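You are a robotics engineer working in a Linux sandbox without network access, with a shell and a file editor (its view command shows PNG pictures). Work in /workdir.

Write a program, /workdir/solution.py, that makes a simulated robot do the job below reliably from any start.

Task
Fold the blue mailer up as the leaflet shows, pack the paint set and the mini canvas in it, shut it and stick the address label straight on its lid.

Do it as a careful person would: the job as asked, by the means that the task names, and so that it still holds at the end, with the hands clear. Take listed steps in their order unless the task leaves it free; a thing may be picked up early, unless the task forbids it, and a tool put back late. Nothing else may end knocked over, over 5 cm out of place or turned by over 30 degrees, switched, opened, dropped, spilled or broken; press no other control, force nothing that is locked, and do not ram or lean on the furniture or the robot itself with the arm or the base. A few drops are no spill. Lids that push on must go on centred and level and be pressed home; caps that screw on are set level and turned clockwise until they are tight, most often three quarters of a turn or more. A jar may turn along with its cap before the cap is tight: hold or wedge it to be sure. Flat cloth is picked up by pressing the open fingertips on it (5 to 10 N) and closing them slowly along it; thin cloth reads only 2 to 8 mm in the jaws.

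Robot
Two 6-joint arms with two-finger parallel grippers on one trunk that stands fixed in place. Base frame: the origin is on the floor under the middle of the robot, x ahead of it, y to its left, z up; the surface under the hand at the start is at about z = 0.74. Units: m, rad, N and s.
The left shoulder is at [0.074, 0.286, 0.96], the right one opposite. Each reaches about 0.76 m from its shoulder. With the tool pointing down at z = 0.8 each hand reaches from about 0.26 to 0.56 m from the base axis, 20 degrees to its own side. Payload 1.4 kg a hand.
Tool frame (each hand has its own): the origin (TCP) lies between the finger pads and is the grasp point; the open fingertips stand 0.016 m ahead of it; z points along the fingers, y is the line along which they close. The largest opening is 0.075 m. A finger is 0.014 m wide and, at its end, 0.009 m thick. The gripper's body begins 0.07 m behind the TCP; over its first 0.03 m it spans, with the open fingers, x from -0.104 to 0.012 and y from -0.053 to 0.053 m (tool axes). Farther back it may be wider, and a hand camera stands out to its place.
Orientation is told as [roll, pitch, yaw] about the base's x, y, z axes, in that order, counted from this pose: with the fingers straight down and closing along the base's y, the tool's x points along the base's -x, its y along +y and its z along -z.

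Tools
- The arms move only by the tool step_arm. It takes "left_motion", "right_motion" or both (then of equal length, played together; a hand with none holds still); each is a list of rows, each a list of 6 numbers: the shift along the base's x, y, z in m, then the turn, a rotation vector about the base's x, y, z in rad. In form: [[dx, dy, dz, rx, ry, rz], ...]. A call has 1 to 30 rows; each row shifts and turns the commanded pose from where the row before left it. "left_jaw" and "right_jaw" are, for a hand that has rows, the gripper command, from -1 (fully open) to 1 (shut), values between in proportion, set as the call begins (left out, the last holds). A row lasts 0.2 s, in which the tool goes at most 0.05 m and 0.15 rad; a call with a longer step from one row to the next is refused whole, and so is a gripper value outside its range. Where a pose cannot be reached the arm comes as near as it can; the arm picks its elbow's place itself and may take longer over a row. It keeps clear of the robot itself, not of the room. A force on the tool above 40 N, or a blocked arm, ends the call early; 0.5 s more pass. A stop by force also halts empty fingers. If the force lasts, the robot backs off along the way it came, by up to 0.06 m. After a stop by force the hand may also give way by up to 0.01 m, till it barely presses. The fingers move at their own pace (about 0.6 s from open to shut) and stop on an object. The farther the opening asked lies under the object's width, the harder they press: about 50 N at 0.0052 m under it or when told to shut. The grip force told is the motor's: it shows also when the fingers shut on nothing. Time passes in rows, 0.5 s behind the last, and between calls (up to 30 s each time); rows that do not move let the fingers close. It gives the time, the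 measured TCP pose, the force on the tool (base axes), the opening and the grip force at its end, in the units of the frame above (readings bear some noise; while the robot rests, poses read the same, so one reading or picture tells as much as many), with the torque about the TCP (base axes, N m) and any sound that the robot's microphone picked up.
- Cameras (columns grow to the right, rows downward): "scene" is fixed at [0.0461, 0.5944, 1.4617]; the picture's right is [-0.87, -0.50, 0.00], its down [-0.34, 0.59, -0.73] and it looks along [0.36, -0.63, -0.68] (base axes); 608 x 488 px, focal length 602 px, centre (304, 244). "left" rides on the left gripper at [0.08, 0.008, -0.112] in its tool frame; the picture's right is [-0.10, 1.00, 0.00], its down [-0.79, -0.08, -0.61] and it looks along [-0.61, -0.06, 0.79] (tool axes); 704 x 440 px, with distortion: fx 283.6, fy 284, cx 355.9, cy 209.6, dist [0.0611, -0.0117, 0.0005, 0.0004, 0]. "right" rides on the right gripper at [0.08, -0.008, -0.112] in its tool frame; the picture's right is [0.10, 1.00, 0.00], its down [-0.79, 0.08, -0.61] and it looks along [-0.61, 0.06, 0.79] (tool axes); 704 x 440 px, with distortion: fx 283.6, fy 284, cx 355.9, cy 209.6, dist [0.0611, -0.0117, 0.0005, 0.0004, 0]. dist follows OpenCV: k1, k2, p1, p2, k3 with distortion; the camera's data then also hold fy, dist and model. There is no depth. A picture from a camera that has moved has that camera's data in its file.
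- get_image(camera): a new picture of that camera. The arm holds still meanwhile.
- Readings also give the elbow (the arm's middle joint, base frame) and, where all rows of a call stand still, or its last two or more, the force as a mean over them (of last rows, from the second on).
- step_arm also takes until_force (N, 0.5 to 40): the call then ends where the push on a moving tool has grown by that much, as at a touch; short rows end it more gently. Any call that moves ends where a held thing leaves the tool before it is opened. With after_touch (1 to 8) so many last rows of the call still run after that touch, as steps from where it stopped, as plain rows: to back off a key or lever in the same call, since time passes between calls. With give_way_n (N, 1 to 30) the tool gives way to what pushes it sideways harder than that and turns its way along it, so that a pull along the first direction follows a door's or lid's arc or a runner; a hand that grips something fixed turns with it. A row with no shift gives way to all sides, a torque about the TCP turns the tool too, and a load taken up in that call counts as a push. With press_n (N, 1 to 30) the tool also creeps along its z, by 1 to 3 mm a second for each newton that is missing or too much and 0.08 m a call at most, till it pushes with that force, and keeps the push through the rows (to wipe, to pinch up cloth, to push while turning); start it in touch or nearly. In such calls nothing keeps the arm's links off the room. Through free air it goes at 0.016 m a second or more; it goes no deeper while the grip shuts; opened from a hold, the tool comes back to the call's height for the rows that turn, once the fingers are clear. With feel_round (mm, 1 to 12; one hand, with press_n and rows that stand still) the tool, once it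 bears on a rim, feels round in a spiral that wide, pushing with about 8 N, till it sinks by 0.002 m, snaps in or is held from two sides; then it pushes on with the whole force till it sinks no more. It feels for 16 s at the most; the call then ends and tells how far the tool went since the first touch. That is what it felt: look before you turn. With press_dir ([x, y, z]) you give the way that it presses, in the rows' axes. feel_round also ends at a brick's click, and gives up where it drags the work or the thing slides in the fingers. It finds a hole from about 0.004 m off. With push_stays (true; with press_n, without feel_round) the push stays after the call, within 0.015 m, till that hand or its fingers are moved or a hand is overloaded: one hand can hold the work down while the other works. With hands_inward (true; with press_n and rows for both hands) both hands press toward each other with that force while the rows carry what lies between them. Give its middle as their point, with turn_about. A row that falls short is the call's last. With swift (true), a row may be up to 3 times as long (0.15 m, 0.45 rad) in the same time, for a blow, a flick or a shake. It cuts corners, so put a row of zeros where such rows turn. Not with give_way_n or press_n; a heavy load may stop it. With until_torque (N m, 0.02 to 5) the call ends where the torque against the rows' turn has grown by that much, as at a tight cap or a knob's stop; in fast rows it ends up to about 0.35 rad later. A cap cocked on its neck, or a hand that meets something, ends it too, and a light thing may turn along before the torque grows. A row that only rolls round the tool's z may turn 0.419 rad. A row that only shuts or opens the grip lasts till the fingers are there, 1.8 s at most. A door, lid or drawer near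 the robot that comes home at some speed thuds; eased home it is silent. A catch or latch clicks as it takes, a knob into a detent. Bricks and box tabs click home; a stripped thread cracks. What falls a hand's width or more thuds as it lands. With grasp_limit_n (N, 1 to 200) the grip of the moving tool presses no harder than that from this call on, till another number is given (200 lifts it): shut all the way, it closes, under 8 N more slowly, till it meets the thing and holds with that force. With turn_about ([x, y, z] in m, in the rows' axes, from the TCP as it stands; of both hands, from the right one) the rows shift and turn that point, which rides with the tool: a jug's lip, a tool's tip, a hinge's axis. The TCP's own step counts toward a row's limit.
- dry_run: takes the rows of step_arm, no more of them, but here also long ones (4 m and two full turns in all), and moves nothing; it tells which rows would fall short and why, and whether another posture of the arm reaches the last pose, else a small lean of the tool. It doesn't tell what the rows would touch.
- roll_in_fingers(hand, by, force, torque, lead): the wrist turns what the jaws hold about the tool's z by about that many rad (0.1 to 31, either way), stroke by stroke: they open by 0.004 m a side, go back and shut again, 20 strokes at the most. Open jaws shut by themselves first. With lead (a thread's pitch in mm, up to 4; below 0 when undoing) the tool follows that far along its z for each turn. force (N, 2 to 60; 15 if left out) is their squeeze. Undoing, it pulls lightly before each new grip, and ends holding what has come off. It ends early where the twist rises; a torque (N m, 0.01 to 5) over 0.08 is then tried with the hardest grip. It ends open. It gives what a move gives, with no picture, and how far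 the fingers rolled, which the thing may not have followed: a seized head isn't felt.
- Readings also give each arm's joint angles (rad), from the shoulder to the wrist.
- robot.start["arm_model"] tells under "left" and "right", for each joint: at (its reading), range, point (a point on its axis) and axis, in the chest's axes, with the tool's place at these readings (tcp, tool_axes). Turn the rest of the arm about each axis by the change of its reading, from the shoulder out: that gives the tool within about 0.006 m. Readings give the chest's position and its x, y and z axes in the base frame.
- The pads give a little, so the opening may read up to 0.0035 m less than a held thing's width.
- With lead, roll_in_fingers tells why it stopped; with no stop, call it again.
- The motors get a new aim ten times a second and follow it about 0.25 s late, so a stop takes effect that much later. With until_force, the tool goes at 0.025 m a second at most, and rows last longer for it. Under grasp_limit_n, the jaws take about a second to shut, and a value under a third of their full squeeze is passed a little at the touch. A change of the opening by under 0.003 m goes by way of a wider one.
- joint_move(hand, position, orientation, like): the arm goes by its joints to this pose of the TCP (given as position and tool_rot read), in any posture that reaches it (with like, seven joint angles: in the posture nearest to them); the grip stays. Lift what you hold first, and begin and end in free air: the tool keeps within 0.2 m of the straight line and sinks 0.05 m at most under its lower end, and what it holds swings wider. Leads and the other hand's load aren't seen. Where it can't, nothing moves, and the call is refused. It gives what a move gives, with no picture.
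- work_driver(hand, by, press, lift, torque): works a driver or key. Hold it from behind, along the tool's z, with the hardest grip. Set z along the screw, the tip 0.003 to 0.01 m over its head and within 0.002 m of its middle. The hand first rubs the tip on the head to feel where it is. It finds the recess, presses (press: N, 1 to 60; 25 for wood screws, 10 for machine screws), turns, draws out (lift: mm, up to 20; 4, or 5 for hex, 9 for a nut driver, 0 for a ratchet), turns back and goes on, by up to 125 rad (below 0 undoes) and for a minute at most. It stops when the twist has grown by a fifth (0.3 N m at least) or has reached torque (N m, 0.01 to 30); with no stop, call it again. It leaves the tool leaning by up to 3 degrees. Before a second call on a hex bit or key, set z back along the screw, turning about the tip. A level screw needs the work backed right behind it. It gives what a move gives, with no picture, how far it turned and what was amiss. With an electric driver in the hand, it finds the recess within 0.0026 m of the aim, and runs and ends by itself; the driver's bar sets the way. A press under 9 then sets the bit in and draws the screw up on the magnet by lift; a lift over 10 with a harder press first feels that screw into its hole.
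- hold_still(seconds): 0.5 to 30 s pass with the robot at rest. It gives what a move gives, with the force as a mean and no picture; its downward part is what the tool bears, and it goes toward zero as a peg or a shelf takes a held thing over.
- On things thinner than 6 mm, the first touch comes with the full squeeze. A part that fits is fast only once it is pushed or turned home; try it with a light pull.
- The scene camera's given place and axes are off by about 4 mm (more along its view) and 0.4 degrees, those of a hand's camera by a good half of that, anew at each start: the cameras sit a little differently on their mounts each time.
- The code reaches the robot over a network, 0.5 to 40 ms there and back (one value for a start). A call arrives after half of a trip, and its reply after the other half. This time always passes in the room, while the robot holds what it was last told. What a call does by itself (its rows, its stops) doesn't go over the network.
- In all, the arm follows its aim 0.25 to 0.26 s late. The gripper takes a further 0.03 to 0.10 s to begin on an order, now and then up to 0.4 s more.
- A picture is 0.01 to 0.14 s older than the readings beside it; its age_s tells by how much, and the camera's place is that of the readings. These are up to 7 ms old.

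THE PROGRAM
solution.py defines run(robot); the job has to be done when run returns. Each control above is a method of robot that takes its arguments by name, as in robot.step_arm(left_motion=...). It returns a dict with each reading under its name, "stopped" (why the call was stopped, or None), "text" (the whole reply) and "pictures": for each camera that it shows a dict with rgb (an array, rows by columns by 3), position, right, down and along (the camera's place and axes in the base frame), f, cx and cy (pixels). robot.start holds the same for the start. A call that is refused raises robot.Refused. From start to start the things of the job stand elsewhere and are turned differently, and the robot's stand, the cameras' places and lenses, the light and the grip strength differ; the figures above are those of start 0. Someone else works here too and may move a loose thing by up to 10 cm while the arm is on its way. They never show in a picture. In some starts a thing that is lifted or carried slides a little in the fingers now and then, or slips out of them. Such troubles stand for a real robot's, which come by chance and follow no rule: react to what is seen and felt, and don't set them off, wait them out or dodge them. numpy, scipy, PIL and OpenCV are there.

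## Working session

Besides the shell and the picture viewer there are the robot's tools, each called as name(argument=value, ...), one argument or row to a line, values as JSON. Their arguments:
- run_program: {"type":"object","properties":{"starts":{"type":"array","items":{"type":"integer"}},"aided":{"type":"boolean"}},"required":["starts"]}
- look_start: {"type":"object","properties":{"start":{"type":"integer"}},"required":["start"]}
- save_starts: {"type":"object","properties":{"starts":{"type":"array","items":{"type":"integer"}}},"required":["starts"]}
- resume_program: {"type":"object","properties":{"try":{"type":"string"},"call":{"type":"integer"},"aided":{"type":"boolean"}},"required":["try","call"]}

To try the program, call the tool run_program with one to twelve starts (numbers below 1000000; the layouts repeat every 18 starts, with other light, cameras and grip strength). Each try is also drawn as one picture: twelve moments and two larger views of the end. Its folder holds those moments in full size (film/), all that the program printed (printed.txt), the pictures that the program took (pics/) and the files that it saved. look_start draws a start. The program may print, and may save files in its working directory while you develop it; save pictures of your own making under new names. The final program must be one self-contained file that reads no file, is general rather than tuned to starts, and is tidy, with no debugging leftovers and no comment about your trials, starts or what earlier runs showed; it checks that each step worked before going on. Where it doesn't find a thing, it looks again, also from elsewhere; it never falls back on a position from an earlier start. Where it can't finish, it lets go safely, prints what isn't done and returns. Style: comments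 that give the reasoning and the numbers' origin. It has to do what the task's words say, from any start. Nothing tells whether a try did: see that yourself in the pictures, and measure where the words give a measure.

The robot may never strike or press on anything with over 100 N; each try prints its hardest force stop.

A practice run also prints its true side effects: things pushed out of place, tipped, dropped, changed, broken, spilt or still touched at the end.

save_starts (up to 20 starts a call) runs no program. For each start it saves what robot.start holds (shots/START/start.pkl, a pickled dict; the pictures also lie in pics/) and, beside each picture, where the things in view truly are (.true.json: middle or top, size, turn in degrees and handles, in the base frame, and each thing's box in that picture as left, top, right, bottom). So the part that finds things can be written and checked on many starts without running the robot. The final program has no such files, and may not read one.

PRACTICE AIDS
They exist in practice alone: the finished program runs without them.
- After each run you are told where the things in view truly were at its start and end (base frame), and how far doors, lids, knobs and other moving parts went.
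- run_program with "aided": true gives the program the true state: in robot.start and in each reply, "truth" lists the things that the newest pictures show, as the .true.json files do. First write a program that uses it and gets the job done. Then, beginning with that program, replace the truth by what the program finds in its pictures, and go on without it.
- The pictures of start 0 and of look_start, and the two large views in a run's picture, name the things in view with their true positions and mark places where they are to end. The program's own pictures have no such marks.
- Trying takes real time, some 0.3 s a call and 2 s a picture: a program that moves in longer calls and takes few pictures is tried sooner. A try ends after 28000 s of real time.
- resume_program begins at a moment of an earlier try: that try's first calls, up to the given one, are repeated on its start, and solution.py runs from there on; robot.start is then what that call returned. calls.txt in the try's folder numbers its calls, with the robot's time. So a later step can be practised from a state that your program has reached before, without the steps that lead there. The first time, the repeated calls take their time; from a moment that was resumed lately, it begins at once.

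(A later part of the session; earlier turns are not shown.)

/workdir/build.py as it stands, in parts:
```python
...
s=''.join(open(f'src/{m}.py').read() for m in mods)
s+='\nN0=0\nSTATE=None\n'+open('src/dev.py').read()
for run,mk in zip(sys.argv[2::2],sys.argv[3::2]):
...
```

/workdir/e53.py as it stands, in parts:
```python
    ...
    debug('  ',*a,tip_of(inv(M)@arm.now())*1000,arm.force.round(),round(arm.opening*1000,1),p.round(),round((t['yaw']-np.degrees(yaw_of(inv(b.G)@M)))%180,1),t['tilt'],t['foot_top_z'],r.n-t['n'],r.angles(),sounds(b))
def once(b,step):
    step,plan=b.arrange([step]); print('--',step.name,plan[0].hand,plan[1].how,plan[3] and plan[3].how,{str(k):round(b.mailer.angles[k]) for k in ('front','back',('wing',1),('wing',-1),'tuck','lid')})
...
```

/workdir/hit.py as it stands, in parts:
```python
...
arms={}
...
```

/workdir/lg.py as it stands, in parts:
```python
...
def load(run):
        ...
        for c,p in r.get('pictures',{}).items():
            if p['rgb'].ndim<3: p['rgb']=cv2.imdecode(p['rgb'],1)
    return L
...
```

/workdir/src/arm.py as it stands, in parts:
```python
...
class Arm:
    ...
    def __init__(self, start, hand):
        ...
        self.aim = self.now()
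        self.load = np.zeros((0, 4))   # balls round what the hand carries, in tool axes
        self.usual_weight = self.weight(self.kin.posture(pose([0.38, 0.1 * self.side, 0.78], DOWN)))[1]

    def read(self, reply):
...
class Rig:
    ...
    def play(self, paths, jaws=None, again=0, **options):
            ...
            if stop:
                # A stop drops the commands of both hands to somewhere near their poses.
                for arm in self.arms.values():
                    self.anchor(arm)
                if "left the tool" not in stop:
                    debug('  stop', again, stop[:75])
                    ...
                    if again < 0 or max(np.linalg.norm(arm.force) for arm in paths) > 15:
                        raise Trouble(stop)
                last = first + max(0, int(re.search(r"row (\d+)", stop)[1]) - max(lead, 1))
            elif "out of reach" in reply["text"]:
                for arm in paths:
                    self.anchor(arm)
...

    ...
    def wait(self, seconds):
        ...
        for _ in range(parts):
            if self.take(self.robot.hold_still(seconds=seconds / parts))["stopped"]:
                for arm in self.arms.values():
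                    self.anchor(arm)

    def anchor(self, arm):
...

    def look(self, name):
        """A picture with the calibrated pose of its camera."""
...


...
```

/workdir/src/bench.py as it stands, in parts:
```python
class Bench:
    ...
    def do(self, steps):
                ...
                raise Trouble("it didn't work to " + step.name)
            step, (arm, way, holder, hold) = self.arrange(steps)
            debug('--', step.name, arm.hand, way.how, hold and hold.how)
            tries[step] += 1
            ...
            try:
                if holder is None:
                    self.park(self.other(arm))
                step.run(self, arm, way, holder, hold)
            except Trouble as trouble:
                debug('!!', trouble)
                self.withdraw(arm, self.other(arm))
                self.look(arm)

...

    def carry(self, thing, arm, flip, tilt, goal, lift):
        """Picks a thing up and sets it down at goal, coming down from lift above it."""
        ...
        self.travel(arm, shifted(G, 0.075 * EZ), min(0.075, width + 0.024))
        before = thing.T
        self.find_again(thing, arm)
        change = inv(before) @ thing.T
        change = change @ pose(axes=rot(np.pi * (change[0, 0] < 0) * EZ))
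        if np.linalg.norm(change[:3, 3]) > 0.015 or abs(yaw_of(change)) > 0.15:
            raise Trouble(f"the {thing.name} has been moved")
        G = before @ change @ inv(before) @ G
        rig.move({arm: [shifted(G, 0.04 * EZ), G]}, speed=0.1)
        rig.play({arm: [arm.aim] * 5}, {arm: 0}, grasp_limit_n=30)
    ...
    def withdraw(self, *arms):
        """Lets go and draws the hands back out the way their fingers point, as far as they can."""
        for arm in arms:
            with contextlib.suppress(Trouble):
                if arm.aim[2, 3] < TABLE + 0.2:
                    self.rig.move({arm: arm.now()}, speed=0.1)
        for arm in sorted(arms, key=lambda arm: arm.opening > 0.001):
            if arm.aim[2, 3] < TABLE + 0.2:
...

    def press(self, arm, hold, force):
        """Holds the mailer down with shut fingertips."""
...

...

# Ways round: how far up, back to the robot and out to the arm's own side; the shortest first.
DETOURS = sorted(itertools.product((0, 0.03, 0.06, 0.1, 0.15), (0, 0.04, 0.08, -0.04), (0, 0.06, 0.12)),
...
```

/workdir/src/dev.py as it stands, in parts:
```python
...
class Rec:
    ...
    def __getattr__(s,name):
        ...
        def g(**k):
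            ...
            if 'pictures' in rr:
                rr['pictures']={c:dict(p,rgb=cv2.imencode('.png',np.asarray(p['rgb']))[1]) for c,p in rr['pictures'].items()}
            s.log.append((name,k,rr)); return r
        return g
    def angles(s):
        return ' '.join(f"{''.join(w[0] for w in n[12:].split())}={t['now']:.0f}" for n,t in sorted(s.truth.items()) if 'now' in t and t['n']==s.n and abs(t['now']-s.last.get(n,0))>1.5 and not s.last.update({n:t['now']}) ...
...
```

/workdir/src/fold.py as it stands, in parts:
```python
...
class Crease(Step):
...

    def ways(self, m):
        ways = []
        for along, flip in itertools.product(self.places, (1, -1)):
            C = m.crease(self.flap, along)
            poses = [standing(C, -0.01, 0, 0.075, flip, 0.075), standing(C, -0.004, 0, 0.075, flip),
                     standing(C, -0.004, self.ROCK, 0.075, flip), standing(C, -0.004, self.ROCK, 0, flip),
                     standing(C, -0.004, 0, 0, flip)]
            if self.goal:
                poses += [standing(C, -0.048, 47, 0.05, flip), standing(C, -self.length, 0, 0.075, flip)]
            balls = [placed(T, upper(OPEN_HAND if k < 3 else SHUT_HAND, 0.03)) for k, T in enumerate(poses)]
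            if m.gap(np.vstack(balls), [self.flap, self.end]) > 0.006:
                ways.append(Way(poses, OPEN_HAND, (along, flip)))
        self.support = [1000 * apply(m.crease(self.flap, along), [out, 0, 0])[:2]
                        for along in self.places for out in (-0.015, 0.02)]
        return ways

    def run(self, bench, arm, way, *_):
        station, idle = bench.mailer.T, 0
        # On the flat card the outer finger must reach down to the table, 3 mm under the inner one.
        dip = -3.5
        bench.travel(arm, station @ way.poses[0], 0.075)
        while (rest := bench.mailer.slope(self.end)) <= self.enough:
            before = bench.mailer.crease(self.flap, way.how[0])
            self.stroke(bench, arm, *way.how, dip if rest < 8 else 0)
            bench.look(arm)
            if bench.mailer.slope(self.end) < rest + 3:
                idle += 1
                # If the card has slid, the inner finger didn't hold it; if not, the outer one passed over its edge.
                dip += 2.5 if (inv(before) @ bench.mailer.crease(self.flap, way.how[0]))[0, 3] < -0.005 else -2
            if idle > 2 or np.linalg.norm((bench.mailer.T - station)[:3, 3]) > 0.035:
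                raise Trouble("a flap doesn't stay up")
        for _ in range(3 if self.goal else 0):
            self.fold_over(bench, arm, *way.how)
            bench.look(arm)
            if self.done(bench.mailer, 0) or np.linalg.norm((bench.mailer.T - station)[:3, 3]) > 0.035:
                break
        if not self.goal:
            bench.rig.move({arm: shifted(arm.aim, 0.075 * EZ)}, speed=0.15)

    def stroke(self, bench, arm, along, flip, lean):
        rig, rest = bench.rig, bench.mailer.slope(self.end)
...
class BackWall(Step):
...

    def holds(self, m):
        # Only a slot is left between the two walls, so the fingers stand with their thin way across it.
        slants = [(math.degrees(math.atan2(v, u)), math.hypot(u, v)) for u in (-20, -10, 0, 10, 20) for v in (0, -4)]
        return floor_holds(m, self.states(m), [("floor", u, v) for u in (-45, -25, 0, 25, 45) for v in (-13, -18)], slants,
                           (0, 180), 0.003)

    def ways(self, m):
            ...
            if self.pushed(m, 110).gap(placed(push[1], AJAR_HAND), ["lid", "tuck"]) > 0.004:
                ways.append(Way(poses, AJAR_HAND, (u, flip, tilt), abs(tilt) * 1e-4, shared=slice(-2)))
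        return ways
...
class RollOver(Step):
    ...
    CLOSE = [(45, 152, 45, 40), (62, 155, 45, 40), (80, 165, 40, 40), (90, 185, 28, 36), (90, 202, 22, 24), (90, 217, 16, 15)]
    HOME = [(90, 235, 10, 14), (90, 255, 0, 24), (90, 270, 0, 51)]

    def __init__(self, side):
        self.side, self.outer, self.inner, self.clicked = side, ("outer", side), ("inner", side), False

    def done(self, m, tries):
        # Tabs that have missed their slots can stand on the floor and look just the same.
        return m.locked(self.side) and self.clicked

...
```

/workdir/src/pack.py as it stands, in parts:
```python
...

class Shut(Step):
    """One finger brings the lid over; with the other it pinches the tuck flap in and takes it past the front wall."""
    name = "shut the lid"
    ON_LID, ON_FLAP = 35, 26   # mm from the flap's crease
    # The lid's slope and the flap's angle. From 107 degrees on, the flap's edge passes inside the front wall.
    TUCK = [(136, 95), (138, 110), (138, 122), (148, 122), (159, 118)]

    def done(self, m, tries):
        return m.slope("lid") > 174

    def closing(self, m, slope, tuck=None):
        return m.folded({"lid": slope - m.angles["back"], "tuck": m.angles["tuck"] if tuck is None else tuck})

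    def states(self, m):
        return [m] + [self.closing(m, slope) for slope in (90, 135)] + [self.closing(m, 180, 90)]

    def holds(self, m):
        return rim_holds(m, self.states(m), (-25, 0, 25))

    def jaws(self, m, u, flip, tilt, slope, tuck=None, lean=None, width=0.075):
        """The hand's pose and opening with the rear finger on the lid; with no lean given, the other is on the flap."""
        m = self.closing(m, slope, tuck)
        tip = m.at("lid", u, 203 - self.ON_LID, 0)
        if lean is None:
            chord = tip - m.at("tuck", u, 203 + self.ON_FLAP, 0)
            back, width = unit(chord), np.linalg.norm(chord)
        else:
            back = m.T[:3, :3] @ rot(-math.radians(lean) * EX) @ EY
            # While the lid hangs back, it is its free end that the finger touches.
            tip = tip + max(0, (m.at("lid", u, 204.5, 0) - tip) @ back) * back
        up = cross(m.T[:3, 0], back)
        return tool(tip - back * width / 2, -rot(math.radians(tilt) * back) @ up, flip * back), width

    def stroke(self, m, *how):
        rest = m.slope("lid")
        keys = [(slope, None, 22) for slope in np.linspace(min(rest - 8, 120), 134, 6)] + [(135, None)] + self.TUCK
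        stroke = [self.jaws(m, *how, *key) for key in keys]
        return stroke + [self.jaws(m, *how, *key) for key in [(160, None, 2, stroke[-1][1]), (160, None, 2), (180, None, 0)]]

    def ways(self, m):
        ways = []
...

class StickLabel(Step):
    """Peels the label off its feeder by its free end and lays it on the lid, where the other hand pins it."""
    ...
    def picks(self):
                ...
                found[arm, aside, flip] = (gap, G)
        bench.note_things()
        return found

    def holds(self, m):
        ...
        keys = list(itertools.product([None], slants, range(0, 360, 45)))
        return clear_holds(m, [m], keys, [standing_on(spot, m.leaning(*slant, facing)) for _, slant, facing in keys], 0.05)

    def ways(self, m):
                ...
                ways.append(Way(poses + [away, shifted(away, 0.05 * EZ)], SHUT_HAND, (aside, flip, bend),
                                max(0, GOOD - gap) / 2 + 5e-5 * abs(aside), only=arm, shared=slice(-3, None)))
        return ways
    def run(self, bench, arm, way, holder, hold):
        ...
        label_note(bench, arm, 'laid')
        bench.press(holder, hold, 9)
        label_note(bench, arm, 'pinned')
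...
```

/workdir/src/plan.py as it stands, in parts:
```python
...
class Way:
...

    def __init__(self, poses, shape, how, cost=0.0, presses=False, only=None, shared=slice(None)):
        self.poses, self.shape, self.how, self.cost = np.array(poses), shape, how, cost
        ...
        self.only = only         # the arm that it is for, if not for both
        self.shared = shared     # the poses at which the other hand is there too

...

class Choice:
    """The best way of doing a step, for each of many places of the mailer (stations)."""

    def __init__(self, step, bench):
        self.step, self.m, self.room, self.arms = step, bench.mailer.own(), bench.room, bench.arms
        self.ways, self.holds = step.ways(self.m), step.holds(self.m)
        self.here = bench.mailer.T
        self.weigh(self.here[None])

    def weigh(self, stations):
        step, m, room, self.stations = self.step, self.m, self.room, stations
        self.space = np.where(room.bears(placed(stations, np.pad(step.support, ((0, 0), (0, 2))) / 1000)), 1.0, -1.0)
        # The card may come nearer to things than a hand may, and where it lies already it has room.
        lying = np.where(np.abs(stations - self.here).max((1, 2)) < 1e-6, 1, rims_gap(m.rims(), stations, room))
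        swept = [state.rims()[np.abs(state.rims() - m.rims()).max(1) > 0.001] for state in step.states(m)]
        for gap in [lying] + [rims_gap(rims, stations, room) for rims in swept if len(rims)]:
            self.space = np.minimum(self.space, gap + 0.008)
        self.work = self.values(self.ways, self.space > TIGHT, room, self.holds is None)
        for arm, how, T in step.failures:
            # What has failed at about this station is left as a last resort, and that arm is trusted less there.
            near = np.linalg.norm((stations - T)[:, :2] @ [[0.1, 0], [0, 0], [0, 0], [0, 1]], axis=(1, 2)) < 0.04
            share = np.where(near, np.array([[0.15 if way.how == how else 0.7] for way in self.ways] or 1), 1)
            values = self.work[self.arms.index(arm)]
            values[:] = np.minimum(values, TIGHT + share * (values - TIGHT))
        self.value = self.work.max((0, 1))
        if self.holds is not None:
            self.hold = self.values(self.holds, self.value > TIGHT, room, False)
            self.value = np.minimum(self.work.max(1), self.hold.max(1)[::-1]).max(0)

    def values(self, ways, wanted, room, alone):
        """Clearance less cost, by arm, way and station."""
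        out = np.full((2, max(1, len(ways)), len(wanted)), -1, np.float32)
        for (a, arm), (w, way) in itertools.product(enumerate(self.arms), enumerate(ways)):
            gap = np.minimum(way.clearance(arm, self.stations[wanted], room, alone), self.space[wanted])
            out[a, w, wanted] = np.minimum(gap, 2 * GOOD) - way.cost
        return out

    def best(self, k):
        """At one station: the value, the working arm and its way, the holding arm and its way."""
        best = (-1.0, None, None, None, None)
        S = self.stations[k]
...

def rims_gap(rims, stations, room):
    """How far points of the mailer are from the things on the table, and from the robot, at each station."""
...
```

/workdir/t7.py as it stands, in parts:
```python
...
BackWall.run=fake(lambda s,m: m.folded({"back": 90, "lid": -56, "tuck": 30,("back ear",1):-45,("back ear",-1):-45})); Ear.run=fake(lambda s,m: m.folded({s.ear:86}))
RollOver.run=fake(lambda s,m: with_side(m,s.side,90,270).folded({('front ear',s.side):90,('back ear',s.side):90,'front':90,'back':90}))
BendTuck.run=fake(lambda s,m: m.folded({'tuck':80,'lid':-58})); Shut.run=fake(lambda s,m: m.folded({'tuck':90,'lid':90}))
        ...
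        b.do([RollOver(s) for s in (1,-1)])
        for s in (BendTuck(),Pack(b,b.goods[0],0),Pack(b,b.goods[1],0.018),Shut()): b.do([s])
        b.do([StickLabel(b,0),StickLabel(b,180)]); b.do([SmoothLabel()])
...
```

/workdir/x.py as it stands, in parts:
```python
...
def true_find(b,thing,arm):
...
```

```bash
cd /workdir && python3 - <<'E'
from util import *
f='src/arm.py'
sub(f,'''        self.load = np.zeros((0, 4))   # balls round what the hand carries, in tool axes
''','''        self.load = np.zeros((0, 4))   # balls round what the hand carries, in tool axes
        self.retreat = None            # while it holds the mailer down: the way back
''')
sub(f,'''                # A stop drops the commands of both hands to somewhere near their poses.
                for arm in self.arms.values():
                    self.anchor(arm)
                if "left''','''                pushes = self.after_stop(paths)
                if "left''')
sub(f,'''                        raise Trouble(stop)
''','''                        raise Trouble(stop)
                if pushes:
                    self.play(pushes)
''')
sub(f,'''            if self.take(self.robot.hold_still(seconds=seconds / parts))["stopped"]:
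                for arm in self.arms.values():
                    self.anchor(arm)
''','''            if self.take(self.robot.hold_still(seconds=seconds / parts))["stopped"] and (pushes := self.after_stop(())):
                self.play(pushes)

    def after_stop(self, moving):
        """A stop drops the commands of both hands. Gives the rows with which a holding hand takes its push up again."""
        pushes = {arm: [arm.aim] * 2 for arm in self.arms.values() if arm.retreat and arm not in moving}
        for arm in self.arms.values():
            self.anchor(arm)
        return pushes
''')
sub(f,'''    def look(self, name):''','''    def insist(self, arm, T):
        """Under load the soft joints leave the fingertips short of T, so the aim is moved on by what is missing."""
        for _ in range(2):
            missing = tip_of(T) - tip_of(arm.now())
            if np.linalg.norm(missing) > 0.002:
                self.move({arm: shifted(arm.aim, np.clip(missing, -0.008, 0.008))}, speed=0.05)

    def look(self, name):''')

f='src/plan.py'
sub(f,'''only=None, shared=slice(None)):''','''only=None, shared=(slice(None),)):''')
sub(f,'''# the poses at which the other hand is there too''','''# for each duty of the other hand, the poses at which it is there too''')
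sub(f,'''    def holds(self, m):
        return None

    def states(self, m):
        return [m]
''','''    def duties(self, m):
        """For each thing that the other hand has to do in turn, the holds that would serve."""
        return []

    def states(self, m):
        return [m]

    def sequel(self, m):
        """Steps of which one has to be possible afterwards at the same station, and the mailer as they find it."""
        return [], m
''')
cut(f,'class Choice:','def rims_gap','''class Choice:
    """The best way of doing a step, for each of many places of the mailer (stations)."""

    def __init__(self, step, bench, m=None):
        self.step, self.m, self.room, self.arms = step, m or bench.mailer.own(), bench.room, bench.arms
        self.ways, self.duties, self.hand_gaps = step.ways(self.m), step.duties(self.m), {}
        steps, after = step.sequel(self.m)
        self.sequel = [Choice(later, bench, after) for later in steps]
        self.here = bench.mailer.T
        self.weigh(self.here[None])

    def weigh(self, stations):
        step, m, room, self.stations = self.step, self.m, self.room, stations
        self.space = np.where(room.bears(placed(stations, np.pad(step.support, ((0, 0), (0, 2))) / 1000)), 1.0, -1.0)
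        # The card may come nearer to things than a hand may, and where it lies already it has room.
        lying = np.where(np.abs(stations - self.here).max((1, 2)) < 1e-6, 1, rims_gap(m.rims(), stations, room))
        swept = [state.rims()[np.abs(state.rims() - m.rims()).max(1) > 0.001] for state in step.states(m)]
        for gap in [lying] + [rims_gap(rims, stations, room) for rims in swept if len(rims)]:
            self.space = np.minimum(self.space, gap + 0.008)
        self.work = self.values(self.ways, self.space > TIGHT, not self.duties)
        for arm, how, T in step.failures:
            # What has failed at about this station is left as a last resort, and that arm is trusted less there.
            near = np.linalg.norm((stations - T)[:, :2] @ [[0.1, 0], [0, 0], [0, 0], [0, 1]], axis=(1, 2)) < 0.04
            share = np.where(near, np.array([[0.15 if way.how == how else 0.7] for way in self.ways] or 1), 1)
            values = self.work[self.arms.index(arm)]
            values[:] = np.minimum(values, TIGHT + share * (values - TIGHT))
        by_arm, self.holding = self.work.max(1), []
        for holds in self.duties:
            self.holding.append(self.values(holds, by_arm.max(0) > TIGHT, False))
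            by_arm = np.minimum(by_arm, self.holding[-1].max(1)[::-1])
        self.value = by_arm.max(0)
        for later in self.sequel:
            later.weigh(stations)
        if self.sequel:
            self.value = np.minimum(self.value, np.max([later.value for later in self.sequel], 0))

    def values(self, ways, wanted, alone):
        """Clearance less cost, by arm, way and station."""
        out = np.full((2, max(1, len(ways)), len(wanted)), -1, np.float32)
        for (a, arm), (w, way) in itertools.product(enumerate(self.arms), enumerate(ways)):
            gap = np.minimum(way.clearance(arm, self.stations[wanted], self.room, alone), self.space[wanted])
            out[a, w, wanted] = np.minimum(gap, 2 * GOOD) - way.cost
        return out

    def best(self, k):
        """At one station: the value, the working arm and its way, the other arm and its hold for each duty."""
        best = (-1.0,)
        for flat in np.argsort(-self.work[..., k], None)[:24]:
            a, w = np.unravel_index(flat, self.work.shape[:2])
            value, holds = self.work[a, w, k], []
            for duty in range(len(self.duties)):
                if value > max(best[0], TIGHT):
                    value, hold = self.beside(a, w, duty, k, max(best[0], TIGHT), value)
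                    holds.append(hold)
            if value > max(best[0], TIGHT):
                best = (value, self.arms[a], self.ways[w], self.arms[1 - a], *holds)
        if self.sequel and best[0] > TIGHT:
            best = (min(best[0], max(later.best(k)[0] for later in self.sequel)), *best[1:])
        return best

    def beside(self, a, w, duty, k, least, enough):
        """The best hold for a duty beside a way of the working arm, and its value."""
        way, holds, S = self.ways[w], self.duties[duty], self.stations[k]
        poses = way.poses[way.shared[duty]]
        if (w, duty) not in self.hand_gaps:
            self.hand_gaps[w, duty] = hands_apart(placed(poses, way.shape), placed(np.array([h.poses[-1] for h in holds]), SHUT_HAND))
        hopes = np.minimum(self.holding[duty][1 - a, :, k], self.hand_gaps[w, duty])
        order = np.argsort(-hopes)[:30]
        order = order[hopes[order] > least]
        if not len(order):
            return -1.0, None
        # The forearms, unlike the hands, lie differently at each station.
        swept = self.arms[a].kin.shape(S @ poses, way.shape)
        balls = self.arms[1 - a].kin.shape(S @ np.array([holds[h].poses[-1] for h in order]), SHUT_HAND)
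        hand = len(SHUT_HAND)
        values = np.min([hopes[order], hands_apart(swept[:, hand:], balls), hands_apart(swept[:, OUTERMOST], balls[:, hand:])], 0)
        return min(values.max(), enough), holds[order[values.argmax()]]


def hands_apart(swept, others):
    """The room between one arm's balls in some poses and the other's in each of some, less what the robot keeps."""
    swept = swept.reshape(-1, 4)
    small, large = swept[swept[:, 3] < 0.01], swept[swept[:, 3] >= 0.01]
    gaps = cdist(others.reshape(-1, 4)[:, :3], large[:, :3]) - large[:, 3] - 0.003
    gaps = gaps.min(1).reshape(others.shape[:2])
    if len(small):
        distance, nearest = cKDTree(small[:, :3]).query(others[..., :3], distance_upper_bound=0.1)
        gaps = np.minimum(gaps, distance - np.r_[small[:, 3], 0][nearest] - 0.007)
    return (gaps - others[..., 3]).min(1)


''')

f='src/bench.py'
sub(f,'''            step, (arm, way, holder, hold) = self.arrange(steps)
            debug('--', step.name, arm.hand, way.how, hold and hold.how)''','''            step, (arm, way, holder, *holds) = self.arrange(steps)
            debug('--', step.name, arm.hand, way.how, *[hold.how for hold in holds])''')
sub(f,'''                if holder is None:
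                    self.park(self.other(arm))
                step.run(self, arm, way, holder, hold)''','''                if not holds:
                    self.park(holder)
                step.run(self, arm, way, holder, *holds)''')
sub(f,'''self.withdraw(arm, self.other(arm))
                self.look(arm)''','''self.withdraw(arm, holder)
                self.look(arm)''')
sub(f,'''        for arm in arms:
            with contextlib.suppress(Trouble):
                if arm.aim[2, 3] < TABLE + 0.2:''','''        for arm in arms:
            arm.retreat = None
        for arm in arms:
            with contextlib.suppress(Trouble):
                if arm.aim[2, 3] < TABLE + 0.2:''')
cut(f,'    def press(self','# Ways round','''    def press(self, arm, hold, force, first=True):
        """Holds the mailer down with shut fingertips; if this comes first, the other hand makes way."""
        above, T = self.mailer.T @ hold.poses
        other = self.other(arm)
        beside = other.kin.shape(other.aim, OPEN_HAND)
        if first and min(gap_between(arm.kin.shape(P, SHUT_HAND), beside) for P in (above, T)) < 0.04:
            self.park(other)
        self.travel(arm, above, 0)
        self.rig.move({arm: shifted(T, -0.012 * T[:3, 2])}, speed=0.15)
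        self.rig.move({arm: [shifted(T, -0.003 * EZ), arm.loaded(T, -force * EZ)]}, speed=0.06, again=1)
        arm.retreat = [T, above]

    def let_go(self, arm):
        way, arm.retreat = arm.retreat, None
        self.rig.move({arm: way}, speed=0.15)


''')
sub(f,'''        before = thing.T
        self.find_again(thing, arm)
        change = inv(before) @ thing.T
        change = change @ pose(axes=rot(np.pi * (change[0, 0] < 0) * EZ))
        if np.linalg.norm(change[:3, 3]) > 0.015 or abs(yaw_of(change)) > 0.15:
            raise Trouble(f"the {thing.name} has been moved")
        G = before @ change @ inv(before) @ G
''','''        G = self.confirm(thing, arm) @ G
''')
sub(f,'''    def carry(self''','''    def confirm(self, thing, arm):
        """Looks at a thing from close by before it is touched; gives the small change of its pose."""
        before = thing.T
        self.find_again(thing, arm)
        change = inv(before) @ thing.T
        change = change @ pose(axes=rot(np.pi * (change[0, 0] < 0) * EZ))
        if np.linalg.norm(change[:3, 3]) > 0.015 or abs(yaw_of(change)) > 0.15:
            raise Trouble(f"the {thing.name} has been moved")
        return before @ change @ inv(before)

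    def carry(self''')

f='src/fold.py'
sub(f,'''    def holds(self, m):
        # Only a slot''','''    def duties(self, m):
        # Only a slot''')
sub(f,'''        return floor_holds(m, self.states(m), [("floor", u, v) for u in (-45, -25, 0, 25, 45) for v in (-13, -18)], slants,
                           (0, 180), 0.003)''','''        spots = [("floor", u, v) for u in (-45, -25, 0, 25, 45) for v in (-13, -18)]
        return [floor_holds(m, self.states(m), spots, slants, (0, 180), 0.003)]''')
sub(f,'shared=slice(-2)','shared=[slice(-2)]')
sub(f,'''    def holds(self, m):
        return side_holds(m, [m], self.side)''','''    def duties(self, m):
        return [side_holds(m, [m], self.side)]''')
sub(f,'''    def holds(self, m):
        return side_holds(m, self.states(m), self.side, firm=self.raised(m) is not m)
''','''    def duties(self, m):
        return [side_holds(m, self.states(m), self.side, firm=self.raised(m) is not m), self.presses(m)]

    def presses(self, m):
        """Fingertips on the upper edge of the inner wall. Leaning outward, they would stand on the outer wall instead."""
        m, inward = with_side(m, self.side, 90, 270), 90 + 90 * self.side
        keys = [(v, (inward + turn * self.side * np.sign(-v), lean), facing) for v, turn, lean, facing
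                in itertools.product((-36, -22, 22, 36), (0, 40, 80), (18, 32), range(0, 360, 45))]
        poses = [with_tip(m.at("floor", self.side * 82, v, HEIGHT + 1.5 + 0.11 * slant[1] * abs(math.sin(math.radians(slant[0])))),
                          m.leaning(*slant, facing)) for v, slant, facing in keys]
        return clear_holds(m, [m], keys, poses, 0.035, 0.003)
''')
sub(f,'''    HOME = [(90, 235, 10, 14), (90, 255, 0, 24), (90, 270, 0, 51)]
''','''    HOME = [(90, 235, 10, 14), (90, 255, 0, 24, 0.0174), (90, 270, 0, 30), (90, 270, 0, 42)]
''')
sub(f,'''self.side, self.outer, self.inner, self.clicked = side, ("outer", side), ("inner", side), False''','''self.side, self.outer, self.inner, self.clicks = side, ("outer", side), ("inner", side), 0''')
sub(f,'''        return m.locked(self.side) and self.clicked''','''        return m.locked(self.side) and (self.clicks > 0 or tries > 2)''')
cut(f,'''    def ways(self, m):
        ways = []
        own = [(part''',None,'''    def ways(self, m):
        ways = []
        own = [(part, self.side) for part in ("outer", "top", "inner", "front ear", "back ear")]
        for how in itertools.product((-26, -16, -8, 8, 16, 26), (1, -1), (0, -7, 7, -16, 16, -25, 25)):
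            stroke = [self.jaws(m, *how, *key) for key in self.HOME]
            if not m.locked(self.side):
                stroke = self.stroke(self.raised(m), *how) + stroke[:1] + stroke[2:]
            poses = [T for T, _ in stroke]
            gap = min(m.gap(placed(T, hand_shape(width)), own) for T, width in stroke)
            if self.raised(m) is not m:
                poses = self.lifting(m, *how)[::3] + poses
            if gap > 0.003:
                poses = [poses[0] @ pose([0, 0, -0.045])] + poses + [poses[-1] @ pose([0, 0, -0.062])]
                ways.append(Way(poses, hand_shape(0.045), how, max(0, 0.008 - gap) + 1e-4 * abs(how[2]),
                                shared=[slice(-4), slice(-3, -1)]))
        return ways

    def run(self, bench, arm, way, holder, hold, press):
        rig, m, clicks = bench.rig, bench.mailer, bench.rig.clicks
        try:
            if m.locked(self.side):
                bench.park(holder)
                bench.travel(arm, m.T @ way.poses[0], 0.03)
            else:
                bench.press(holder, hold, 20)
                if self.raised(m) is not m:
                    self.lift(bench, arm, way)
                self.roll(bench, arm, way.how, holder)
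            self.lock(bench, arm, way, holder, press)
        finally:
            self.clicks += rig.clicks - clicks

    def lift(self, bench, arm, way):
        rig = bench.rig
        first, *lift, last = self.lifting(bench.mailer, *way.how)
        bench.travel(arm, bench.mailer.T @ way.poses[0], 0.032)
        rig.move({arm: first}, speed=0.1)
        rig.grip({arm: 0}, grasp_limit_n=200)
        rig.move({arm: lift}, speed=0.06)
        rig.wait(4)
        if arm.opening < 0.001:
            raise Trouble("the jaws lost the side wall")
        rig.move({arm: last}, speed=0.08)
        rig.grip({arm: 0.026})
        rig.move({arm: last @ pose([0, 0, -0.045])}, speed=0.12)
        bench.mailer = self.raised(bench.mailer)
        bench.look(arm)
        if self.raised(bench.mailer) is not bench.mailer:
            raise Trouble("a side wall doesn't stay up")

    def roll(self, bench, arm, how, holder):
        rig, m = bench.rig, bench.mailer
        stroke = self.stroke(m, *how)
        bench.travel(arm, stroke[0][0] @ pose([0, 0, -0.02]), stroke[0][1])
        for T, width in stroke[:-1]:
            rig.move({arm: T}, speed=0.08, jaws={arm: width}, grasp_limit_n=50)
        bench.let_go(holder)
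        bench.mailer = with_side(m, self.side, 90, 200)
        bench.park(holder)
        for T, width in (stroke[-1], self.jaws(m, *how, *self.HOME[0])):
            rig.move({arm: T}, speed=0.05, jaws={arm: width})

    def lock(self, bench, arm, way, presser, press):
        """The jaws hold both walls flat together, the tabs over their slots, and the other hand pushes them in."""
        rig, clicks = bench.rig, bench.rig.clicks
        rig.move({arm: [self.jaws(bench.mailer, *way.how, *key)[0] for key in self.HOME[1:3]]}, speed=0.04)
        clamp = self.jaws(bench.mailer.own(), *way.how, *self.HOME[2])[0]
        for slack in (0.0089, 0.0094, 0.0084):
            # On their way the tabs scrape over the floor, and may stick there.
            for _ in range(4):
                rig.play({arm: [arm.aim] * 4}, {arm: 0.0052}, again=1, grasp_limit_n=50)
                debug_side(bench, arm, self.side, 'clamp')
                if arm.opening < 0.0102:
                    break
                rig.grip({arm: 0.016})
            bench.mailer = with_side(bench.mailer, self.side, 90, 270).moved(arm.now() @ inv(clamp))
            if presser.retreat:
                rig.move({presser: presser.loaded(presser.retreat[0], -26 * EZ)}, speed=0.04, again=1)
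            else:
                bench.press(presser, press, 22, first=False)
            debug_side(bench, arm, self.side, 'press')
            # A hard grip keeps the walls from sliding past each other, so it is eased to their 9 mm.
            rig.grip({arm: slack})
            debug_side(bench, arm, self.side, 'ease')
            if rig.clicks == clicks:
                rig.move({arm: shifted(arm.aim, -0.004 * EZ)}, speed=0.02, again=1)
                debug_side(bench, arm, self.side, 'drag')
            if rig.clicks > clicks:
                break
            rig.move({presser: presser.retreat[0]}, speed=0.04)
            rig.grip({arm: 0.015})
        m, locked = bench.mailer, rig.clicks > clicks or self.clicks > 0
        rig.grip({arm: 0.022})
        rig.wait(2)
        debug_side(bench, arm, self.side, 'open')
        bench.let_go(presser)
        bench.park(presser)
        # Walls that have not locked spring apart and outward, and would cling to the fingers.
        aside = 0 if locked else 0.008 * m.way("floor", self.side, 0, 0)
        rig.move({arm: shifted(arm.aim, aside + 0 * EZ)}, jaws={arm: 0.03 if locked else 0.075})
        rig.move({arm: shifted(m.T @ way.poses[-1], aside + 0 * EZ)}, speed=0.1)
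        bench.look(arm)
''')

f='src/pack.py'
sub(f,'''    def holds(self, m):
        slants = [(0, 0)] + list(itertools.product(range(180, 361, 30), (10, 20)))
        return floor_holds(m, [m], [("floor", u, -22) for u in (-35, 0, 35)], slants, (0, 180)) + rim_holds(m, [m], (-35,))''','''    def duties(self, m):
        slants = [(0, 0)] + list(itertools.product(range(180, 361, 30), (10, 20)))
        return [floor_holds(m, [m], [("floor", u, -22) for u in (-35, 0, 35)], slants, (0, 180)) + rim_holds(m, [m], (-35,))]''')
cut(f,'class Shut(','class StickLabel','''class Shut(Step):
    """One finger brings the lid over; with the other it pinches the tuck flap in and takes it past the front wall."""
    name = "shut the lid"
    ON_LID, ON_FLAP = 32, 27   # mm from the flap's crease
    # The lid's slope, the wrist's lean backward, and the finger's distance from the flap's crease. It stays near that
    # crease until the flap points below the other finger, or lid and flap would jam between the two.
    OVER = np.array([(20, 22, 26), (60, 22, 24), (90, 22, 17), (110, 18, 16), (125, 13, 19), (134, 10, 25), (136, 10, ON_LID)])
    # The lid's slope and the flap's angle. From 106 degrees on, the flap's edge passes inside the front wall.
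    TUCK = [(137, 102), (138, 122), (148, 122), (159, 121)]

    def __init__(self, afterwards):
        self.afterwards = afterwards

    def done(self, m, tries):
        return m.slope("lid") > 170

    def closing(self, m, slope, tuck=None):
        return m.folded({"back": 90, "lid": slope - 90, "tuck": m.angles["tuck"] if tuck is None else tuck})

    def states(self, m):
        return [m] + [self.closing(m, slope) for slope in (90, 135)] + [self.closing(m, 180, 90)]

    def sequel(self, m):
        # The shut box has nothing left to slide it by.
        return self.afterwards, self.closing(m, 180, 90).folded({("wing", side): 90 for side in (1, -1)})

    def duties(self, m):
        return [rim_holds(m, self.states(m), (-25, 0, 25))]

    def pushing(self, m, u, flip, tilt, slope, lean, reach, width=0.075):
        """The hand's pose with the rear finger on the lid."""
        m = self.closing(m, slope)
        tip, back = m.at("lid", u, 203 - reach, 0), m.T[:3, :3] @ rot(-math.radians(lean) * EX) @ EY
        # While the lid hangs back, it is its free end that the finger touches.
        tip = tip + max(0, (m.at("lid", u, 204.5, 0) - tip) @ back) * back
        return tool(tip - back * width / 2, -rot(math.radians(tilt) * back) @ cross(m.T[:3, 0], back), flip * back)

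    def pinching(self, m, u, flip, tilt, slope, tuck):
        """The hand's pose and opening with the other finger on the flap as well."""
        bent = self.closing(m, slope, tuck)
        chord = (bent.at("lid", u, 203 - self.ON_LID, 0) - bent.at("tuck", u, 203 + self.ON_FLAP, 0)) @ m.T[:3, :3]
        width = np.linalg.norm(chord)
        return self.pushing(m, u, flip, tilt, slope, math.degrees(math.atan2(-chord[2], chord[1])), self.ON_LID, width), width

    def over(self, m):
        first = min(m.slope("lid") - 8, 122)
        return [(first, *(np.interp(first, self.OVER[:, 0], column) for column in self.OVER.T[1:]))] + [
            key for key in self.OVER if key[0] > first + 5]

    def ways(self, m):
        ways = []
        for how in itertools.product((-25, 0, 25), (1, -1), (0, -15, 15)):
            poses = [self.pushing(m, *how, *key) for key in self.over(m)]
            poses += [self.pinching(m, *how, *key)[0] for key in self.TUCK[1::2]] + [self.pushing(m, *how, 180, 0, self.ON_LID)]
            ways.append(Way([poses[0] @ pose([0, 0, -0.07])] + poses + [shifted(poses[-1], 0.05 * EZ)], OPEN_HAND, how,
                            1e-4 * abs(how[2]) + 4e-5 * abs(how[0])))
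        return ways

    def run(self, bench, arm, way, holder, hold):
        rig, m, how = bench.rig, bench.mailer, way.how

        def aim(T, slope, reach=self.ON_LID, down=False, more=0):
            """With the push that the lid's crease asks for."""
            lid = self.closing(m, slope)
            normal = lid.way("lid", 0, 0, 1)
            push = crease_moment(0.157, max(13, slope - 90)) / (0.095 - reach / 1000) * (slope > m.slope("lid"))
            push = (push + more) * (EZ / normal[2] if down else normal)
            return arm.loaded(T, push, lid.at("lid", how[0], 203 - reach, 0))

        bench.press(holder, hold, 18)
        bench.travel(arm, m.T @ way.poses[0], 0.075)
        rig.move({arm: [aim(self.pushing(m, *how, *key), key[0], key[2]) for key in self.over(m)]}, speed=0.08)
        debug_lid(bench, arm, "over")
        rig.insist(arm, self.pushing(m, *how, *self.OVER[-1]))
        debug_lid(bench, arm, "insist")
        for slope, tuck in [(136, None)] + self.TUCK:
            T, width = self.pinching(m, *how, slope, tuck)
            rig.move({arm: aim(T, slope, down=slope > 137)}, speed=0.06, jaws={arm: width}, grasp_limit_n=40)
            debug_lid(bench, arm, "tuck", slope, tuck, round(width * 1000))
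        for opening in (width + 0.012, 0.075):
            rig.move({arm: aim(self.pushing(m, *how, 162, -8, self.ON_LID, opening), 162, down=True)}, speed=0.06, jaws={arm: opening})
            debug_lid(bench, arm, "open")
        home = self.pushing(m, *how, 181, 0, self.ON_LID)
        for more in (4, 14):
            rig.move({arm: aim(home, 181, more=more)}, speed=0.05)
            debug_lid(bench, arm, "home", more)
        # Held shut for a while, the lid's crease gives up a part of its spring.
        rig.wait(15)
        rig.move({arm: [home, m.T @ way.poses[-1]]}, speed=0.1)
        debug_lid(bench, arm, "free")
        bench.let_go(holder)
        bench.mailer = self.sequel(m)[1]
        bench.look(arm)


''')
sub(f,'''    def holds(self, m):
        spot =''','''    def duties(self, m):
        spot =''')
sub(f,'''        return clear_holds(m, [m], keys, [standing_on(spot, m.leaning(*slant, facing)) for _, slant, facing in keys], 0.05)''','''        return [clear_holds(m, [m], keys, [standing_on(spot, m.leaning(*slant, facing)) for _, slant, facing in keys], 0.05)]''')
sub(f,'shared=slice(-3, None)','shared=[slice(-3, None)]')
sub(f,'''        bench.note_things()
        rig.move({arm: [G @ pose([0, 0, -0.03]), G]}''','''        G = bench.confirm(label, arm) @ G
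        rig.move({arm: [G @ pose([0, 0, -0.03]), G]}''')
sub(f,'bench.press(holder, hold, 9)','bench.press(holder, hold, 9, first=False)')

f='x.py'
sub(f,'''    if t['size'][0]<t['size'][1]: T=T@pose(axes=rot(np.pi/2*EZ))
''','''    if thing is b.label: T=max((T@pose(axes=rot(k*np.pi/2*EZ)) for k in range(4)),key=lambda P:P[:3,0]@thing.T[:3,0])
    elif t['size'][0]<t['size'][1]: T=T@pose(axes=rot(np.pi/2*EZ))
    debug('   was',(inv(thing.T)@T)[:2,3]*1000,np.degrees(yaw_of(inv(thing.T)@T)))
''')
sub(f,"if thing.name in n and 'centre' in v][0]","if n.endswith(thing.name) and 'centre' in v][0]")
open(f,'a').write('''def ang(b,*names): return [b.rig.robot.truth.get('blue mailer '+n,{}).get('now') for n in names]
def debug_side(b,arm,side,*a):
    s='right ' if side>0 else 'left '; M=inv(b.mailer.T); o=b.other(arm)
    debug('  ',*a,ang(b,s+'outer wall',s+'wall top',s+'inner wall'),round(arm.opening*1000,1),round(arm.squeeze),round(arm.force[2]),(tip_of(M@o.now())*1000).round() if o.retreat else '',round(o.force[2]),sounds(b))
def debug_lid(b,arm,*a):
    M=b.mailer.T; m=b.rig.robot.truth['blue mailer']; T=inv(M)@arm.now(); y=T[:3,1]*np.sign(T[1,1])
    debug('  ',*a,ang(b,'back wall','lid','tuck flap','left lid wing','right lid wing','front wall'),((tip_of(T)+y*arm.opening/2)*1000).round()[1:],(arm.force@M[:3,:3]).round(),round(arm.opening*1000),round(arm.squeeze),(apply(inv(M)@b.G,m['centre'])*1000).round()[:2],m['tilt'] or '',sounds(b))
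''')
f='src/dev.py'
sub(f,"rr['pictures']={c:dict(p,rgb=cv2.imencode('.png',np.asarray(p['rgb']))[1]) for c,p in rr['pictures'].items()}","rr['pictures']={c:dict(p,rgb=s.keep(p['rgb'])) for c,p in rr['pictures'].items()}")
sub(f,"    def angles(s):","    def keep(s,rgb):\n        name=f'p{s.n}.png'; cv2.imwrite(name,np.asarray(rgb),[cv2.IMWRITE_PNG_COMPRESSION,1]); return name\n    def angles(s):")
sub('lg.py',"if p['rgb'].ndim<3: p['rgb']=cv2.imdecode(p['rgb'],1)","if isinstance(p['rgb'],str): p['rgb']=cv2.imread(f'/workdir/runs/{run}/'+p['rgb'])\n            elif p['rgb'].ndim<3: p['rgb']=cv2.imdecode(p['rgb'],1)")
f='t7.py'
sub(f,"RollOver.run=fake(lambda s,m: with_side","RollOver.run=fake(lambda s,m: setattr(s,'clicks',1) or with_side")
sub(f,"Pack(b,b.goods[1],0.018),Shut())","Pack(b,b.goods[1],0.018),Shut([StickLabel(b,0),StickLabel(b,180)]))")
E
cat > e54.py <<'E'
def finish(b):
    b.do([BendTuck()]); keep(b,'g')
    try: b.do([Pack(b,b.goods[0],0)]); b.do([Pack(b,b.goods[1],0.018)])
    except Trouble as e: print('!!',e)
    keep(b,'h'); labels=[StickLabel(b,0),StickLabel(b,180)]
    b.do([Shut(labels)]); keep(b,'i')
    b.do(labels); b.do([SmoothLabel()]); b.park(); keep(b,'j'); b.look()
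def main(robot):
    b=fresh(robot); keep(b,'a')
    while b.make_room(0.03): pass
    b.do(creases()); keep(b,'b')
    b.do([Ear('front',s) for s in (1,-1)])
    b.do([BackWall()]); keep(b,'c')
    b.do([Ear('back',s) for s in (1,-1)]); keep(b,'d')
    b.do([RollOver(s) for s in (1,-1)]); keep(b,'f')
    finish(b)
E
python3 - <<'E'
s=open('/workdir/e53.py').read(); a=s[:s.index('def once')]
x=open('/workdir/x.py').read(); i=x.index('def label_note'); j=x.index('def start_no'); open('/workdir/x.py','w').write(x[:i]+a+x[j:])
E
grep -n "creases\|^def\|exec" sv.py | head; time V=1 python3 t7.py 074_start0 2>&1 | tail -20
```

```text
1:exec(open('st.py').read())
2:def survey(run):

 074_start0 aside paint set [ 0.38 -0.27] [ 0.5  -0.46] right -12 <top flap> <top flap>(array([ 0.44, -0.06]), 147, array([23.8 , 26.14, 23.88, 24.2 ], dtype=float32), np.float64(70.23879316645031)) slide r ('inner', 1) 4 <front flap>(array([0.3 , 0.18]), -123, array([25.5, 25.5, 25.5], dtype=float32), np.float64(39.65685424949238)) slide r ('inner', 1) 14 <tuck flap>(array([0.44, 0.12]), 147, array([23.01, 28.  ], dtype=float32), np.float64(43.363596551749424)) slide l ('inner', 1) 15 <wing flap> <wing flap>(array([0.39, 0.12]), -160, array([-1000. ,    23.3]), np.float64(33.24264068711929)) slide r ('wing', 1) 8 <front ear in>(array([0.33, 0.09]), -70, array([21.02], dtype=float32), np.float64(39.29252873988395)) slide l ('inner', 1) 13 <front ear in>(array([0.38, 0.05]), 5, array([6.7]), np.float64(37.29252873988395)) slide l ('wing', -1) 11 <back wall>(array([0.39, 0.02]), 20, array([   23.5, -1000. ]), np.float64(38.146264369941974)) slide r front 3 <back ear in>(array([0.35, 0.12]), 125, array([22.81]), np.float64(42.853006672199015)) slide l ('inner', -1) 15 <back ear in> !! there is no room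 to roll a side wall over
 time 29
MB 408
real	0m31.757s
user	0m31.346s
sys	0m0.468s
```

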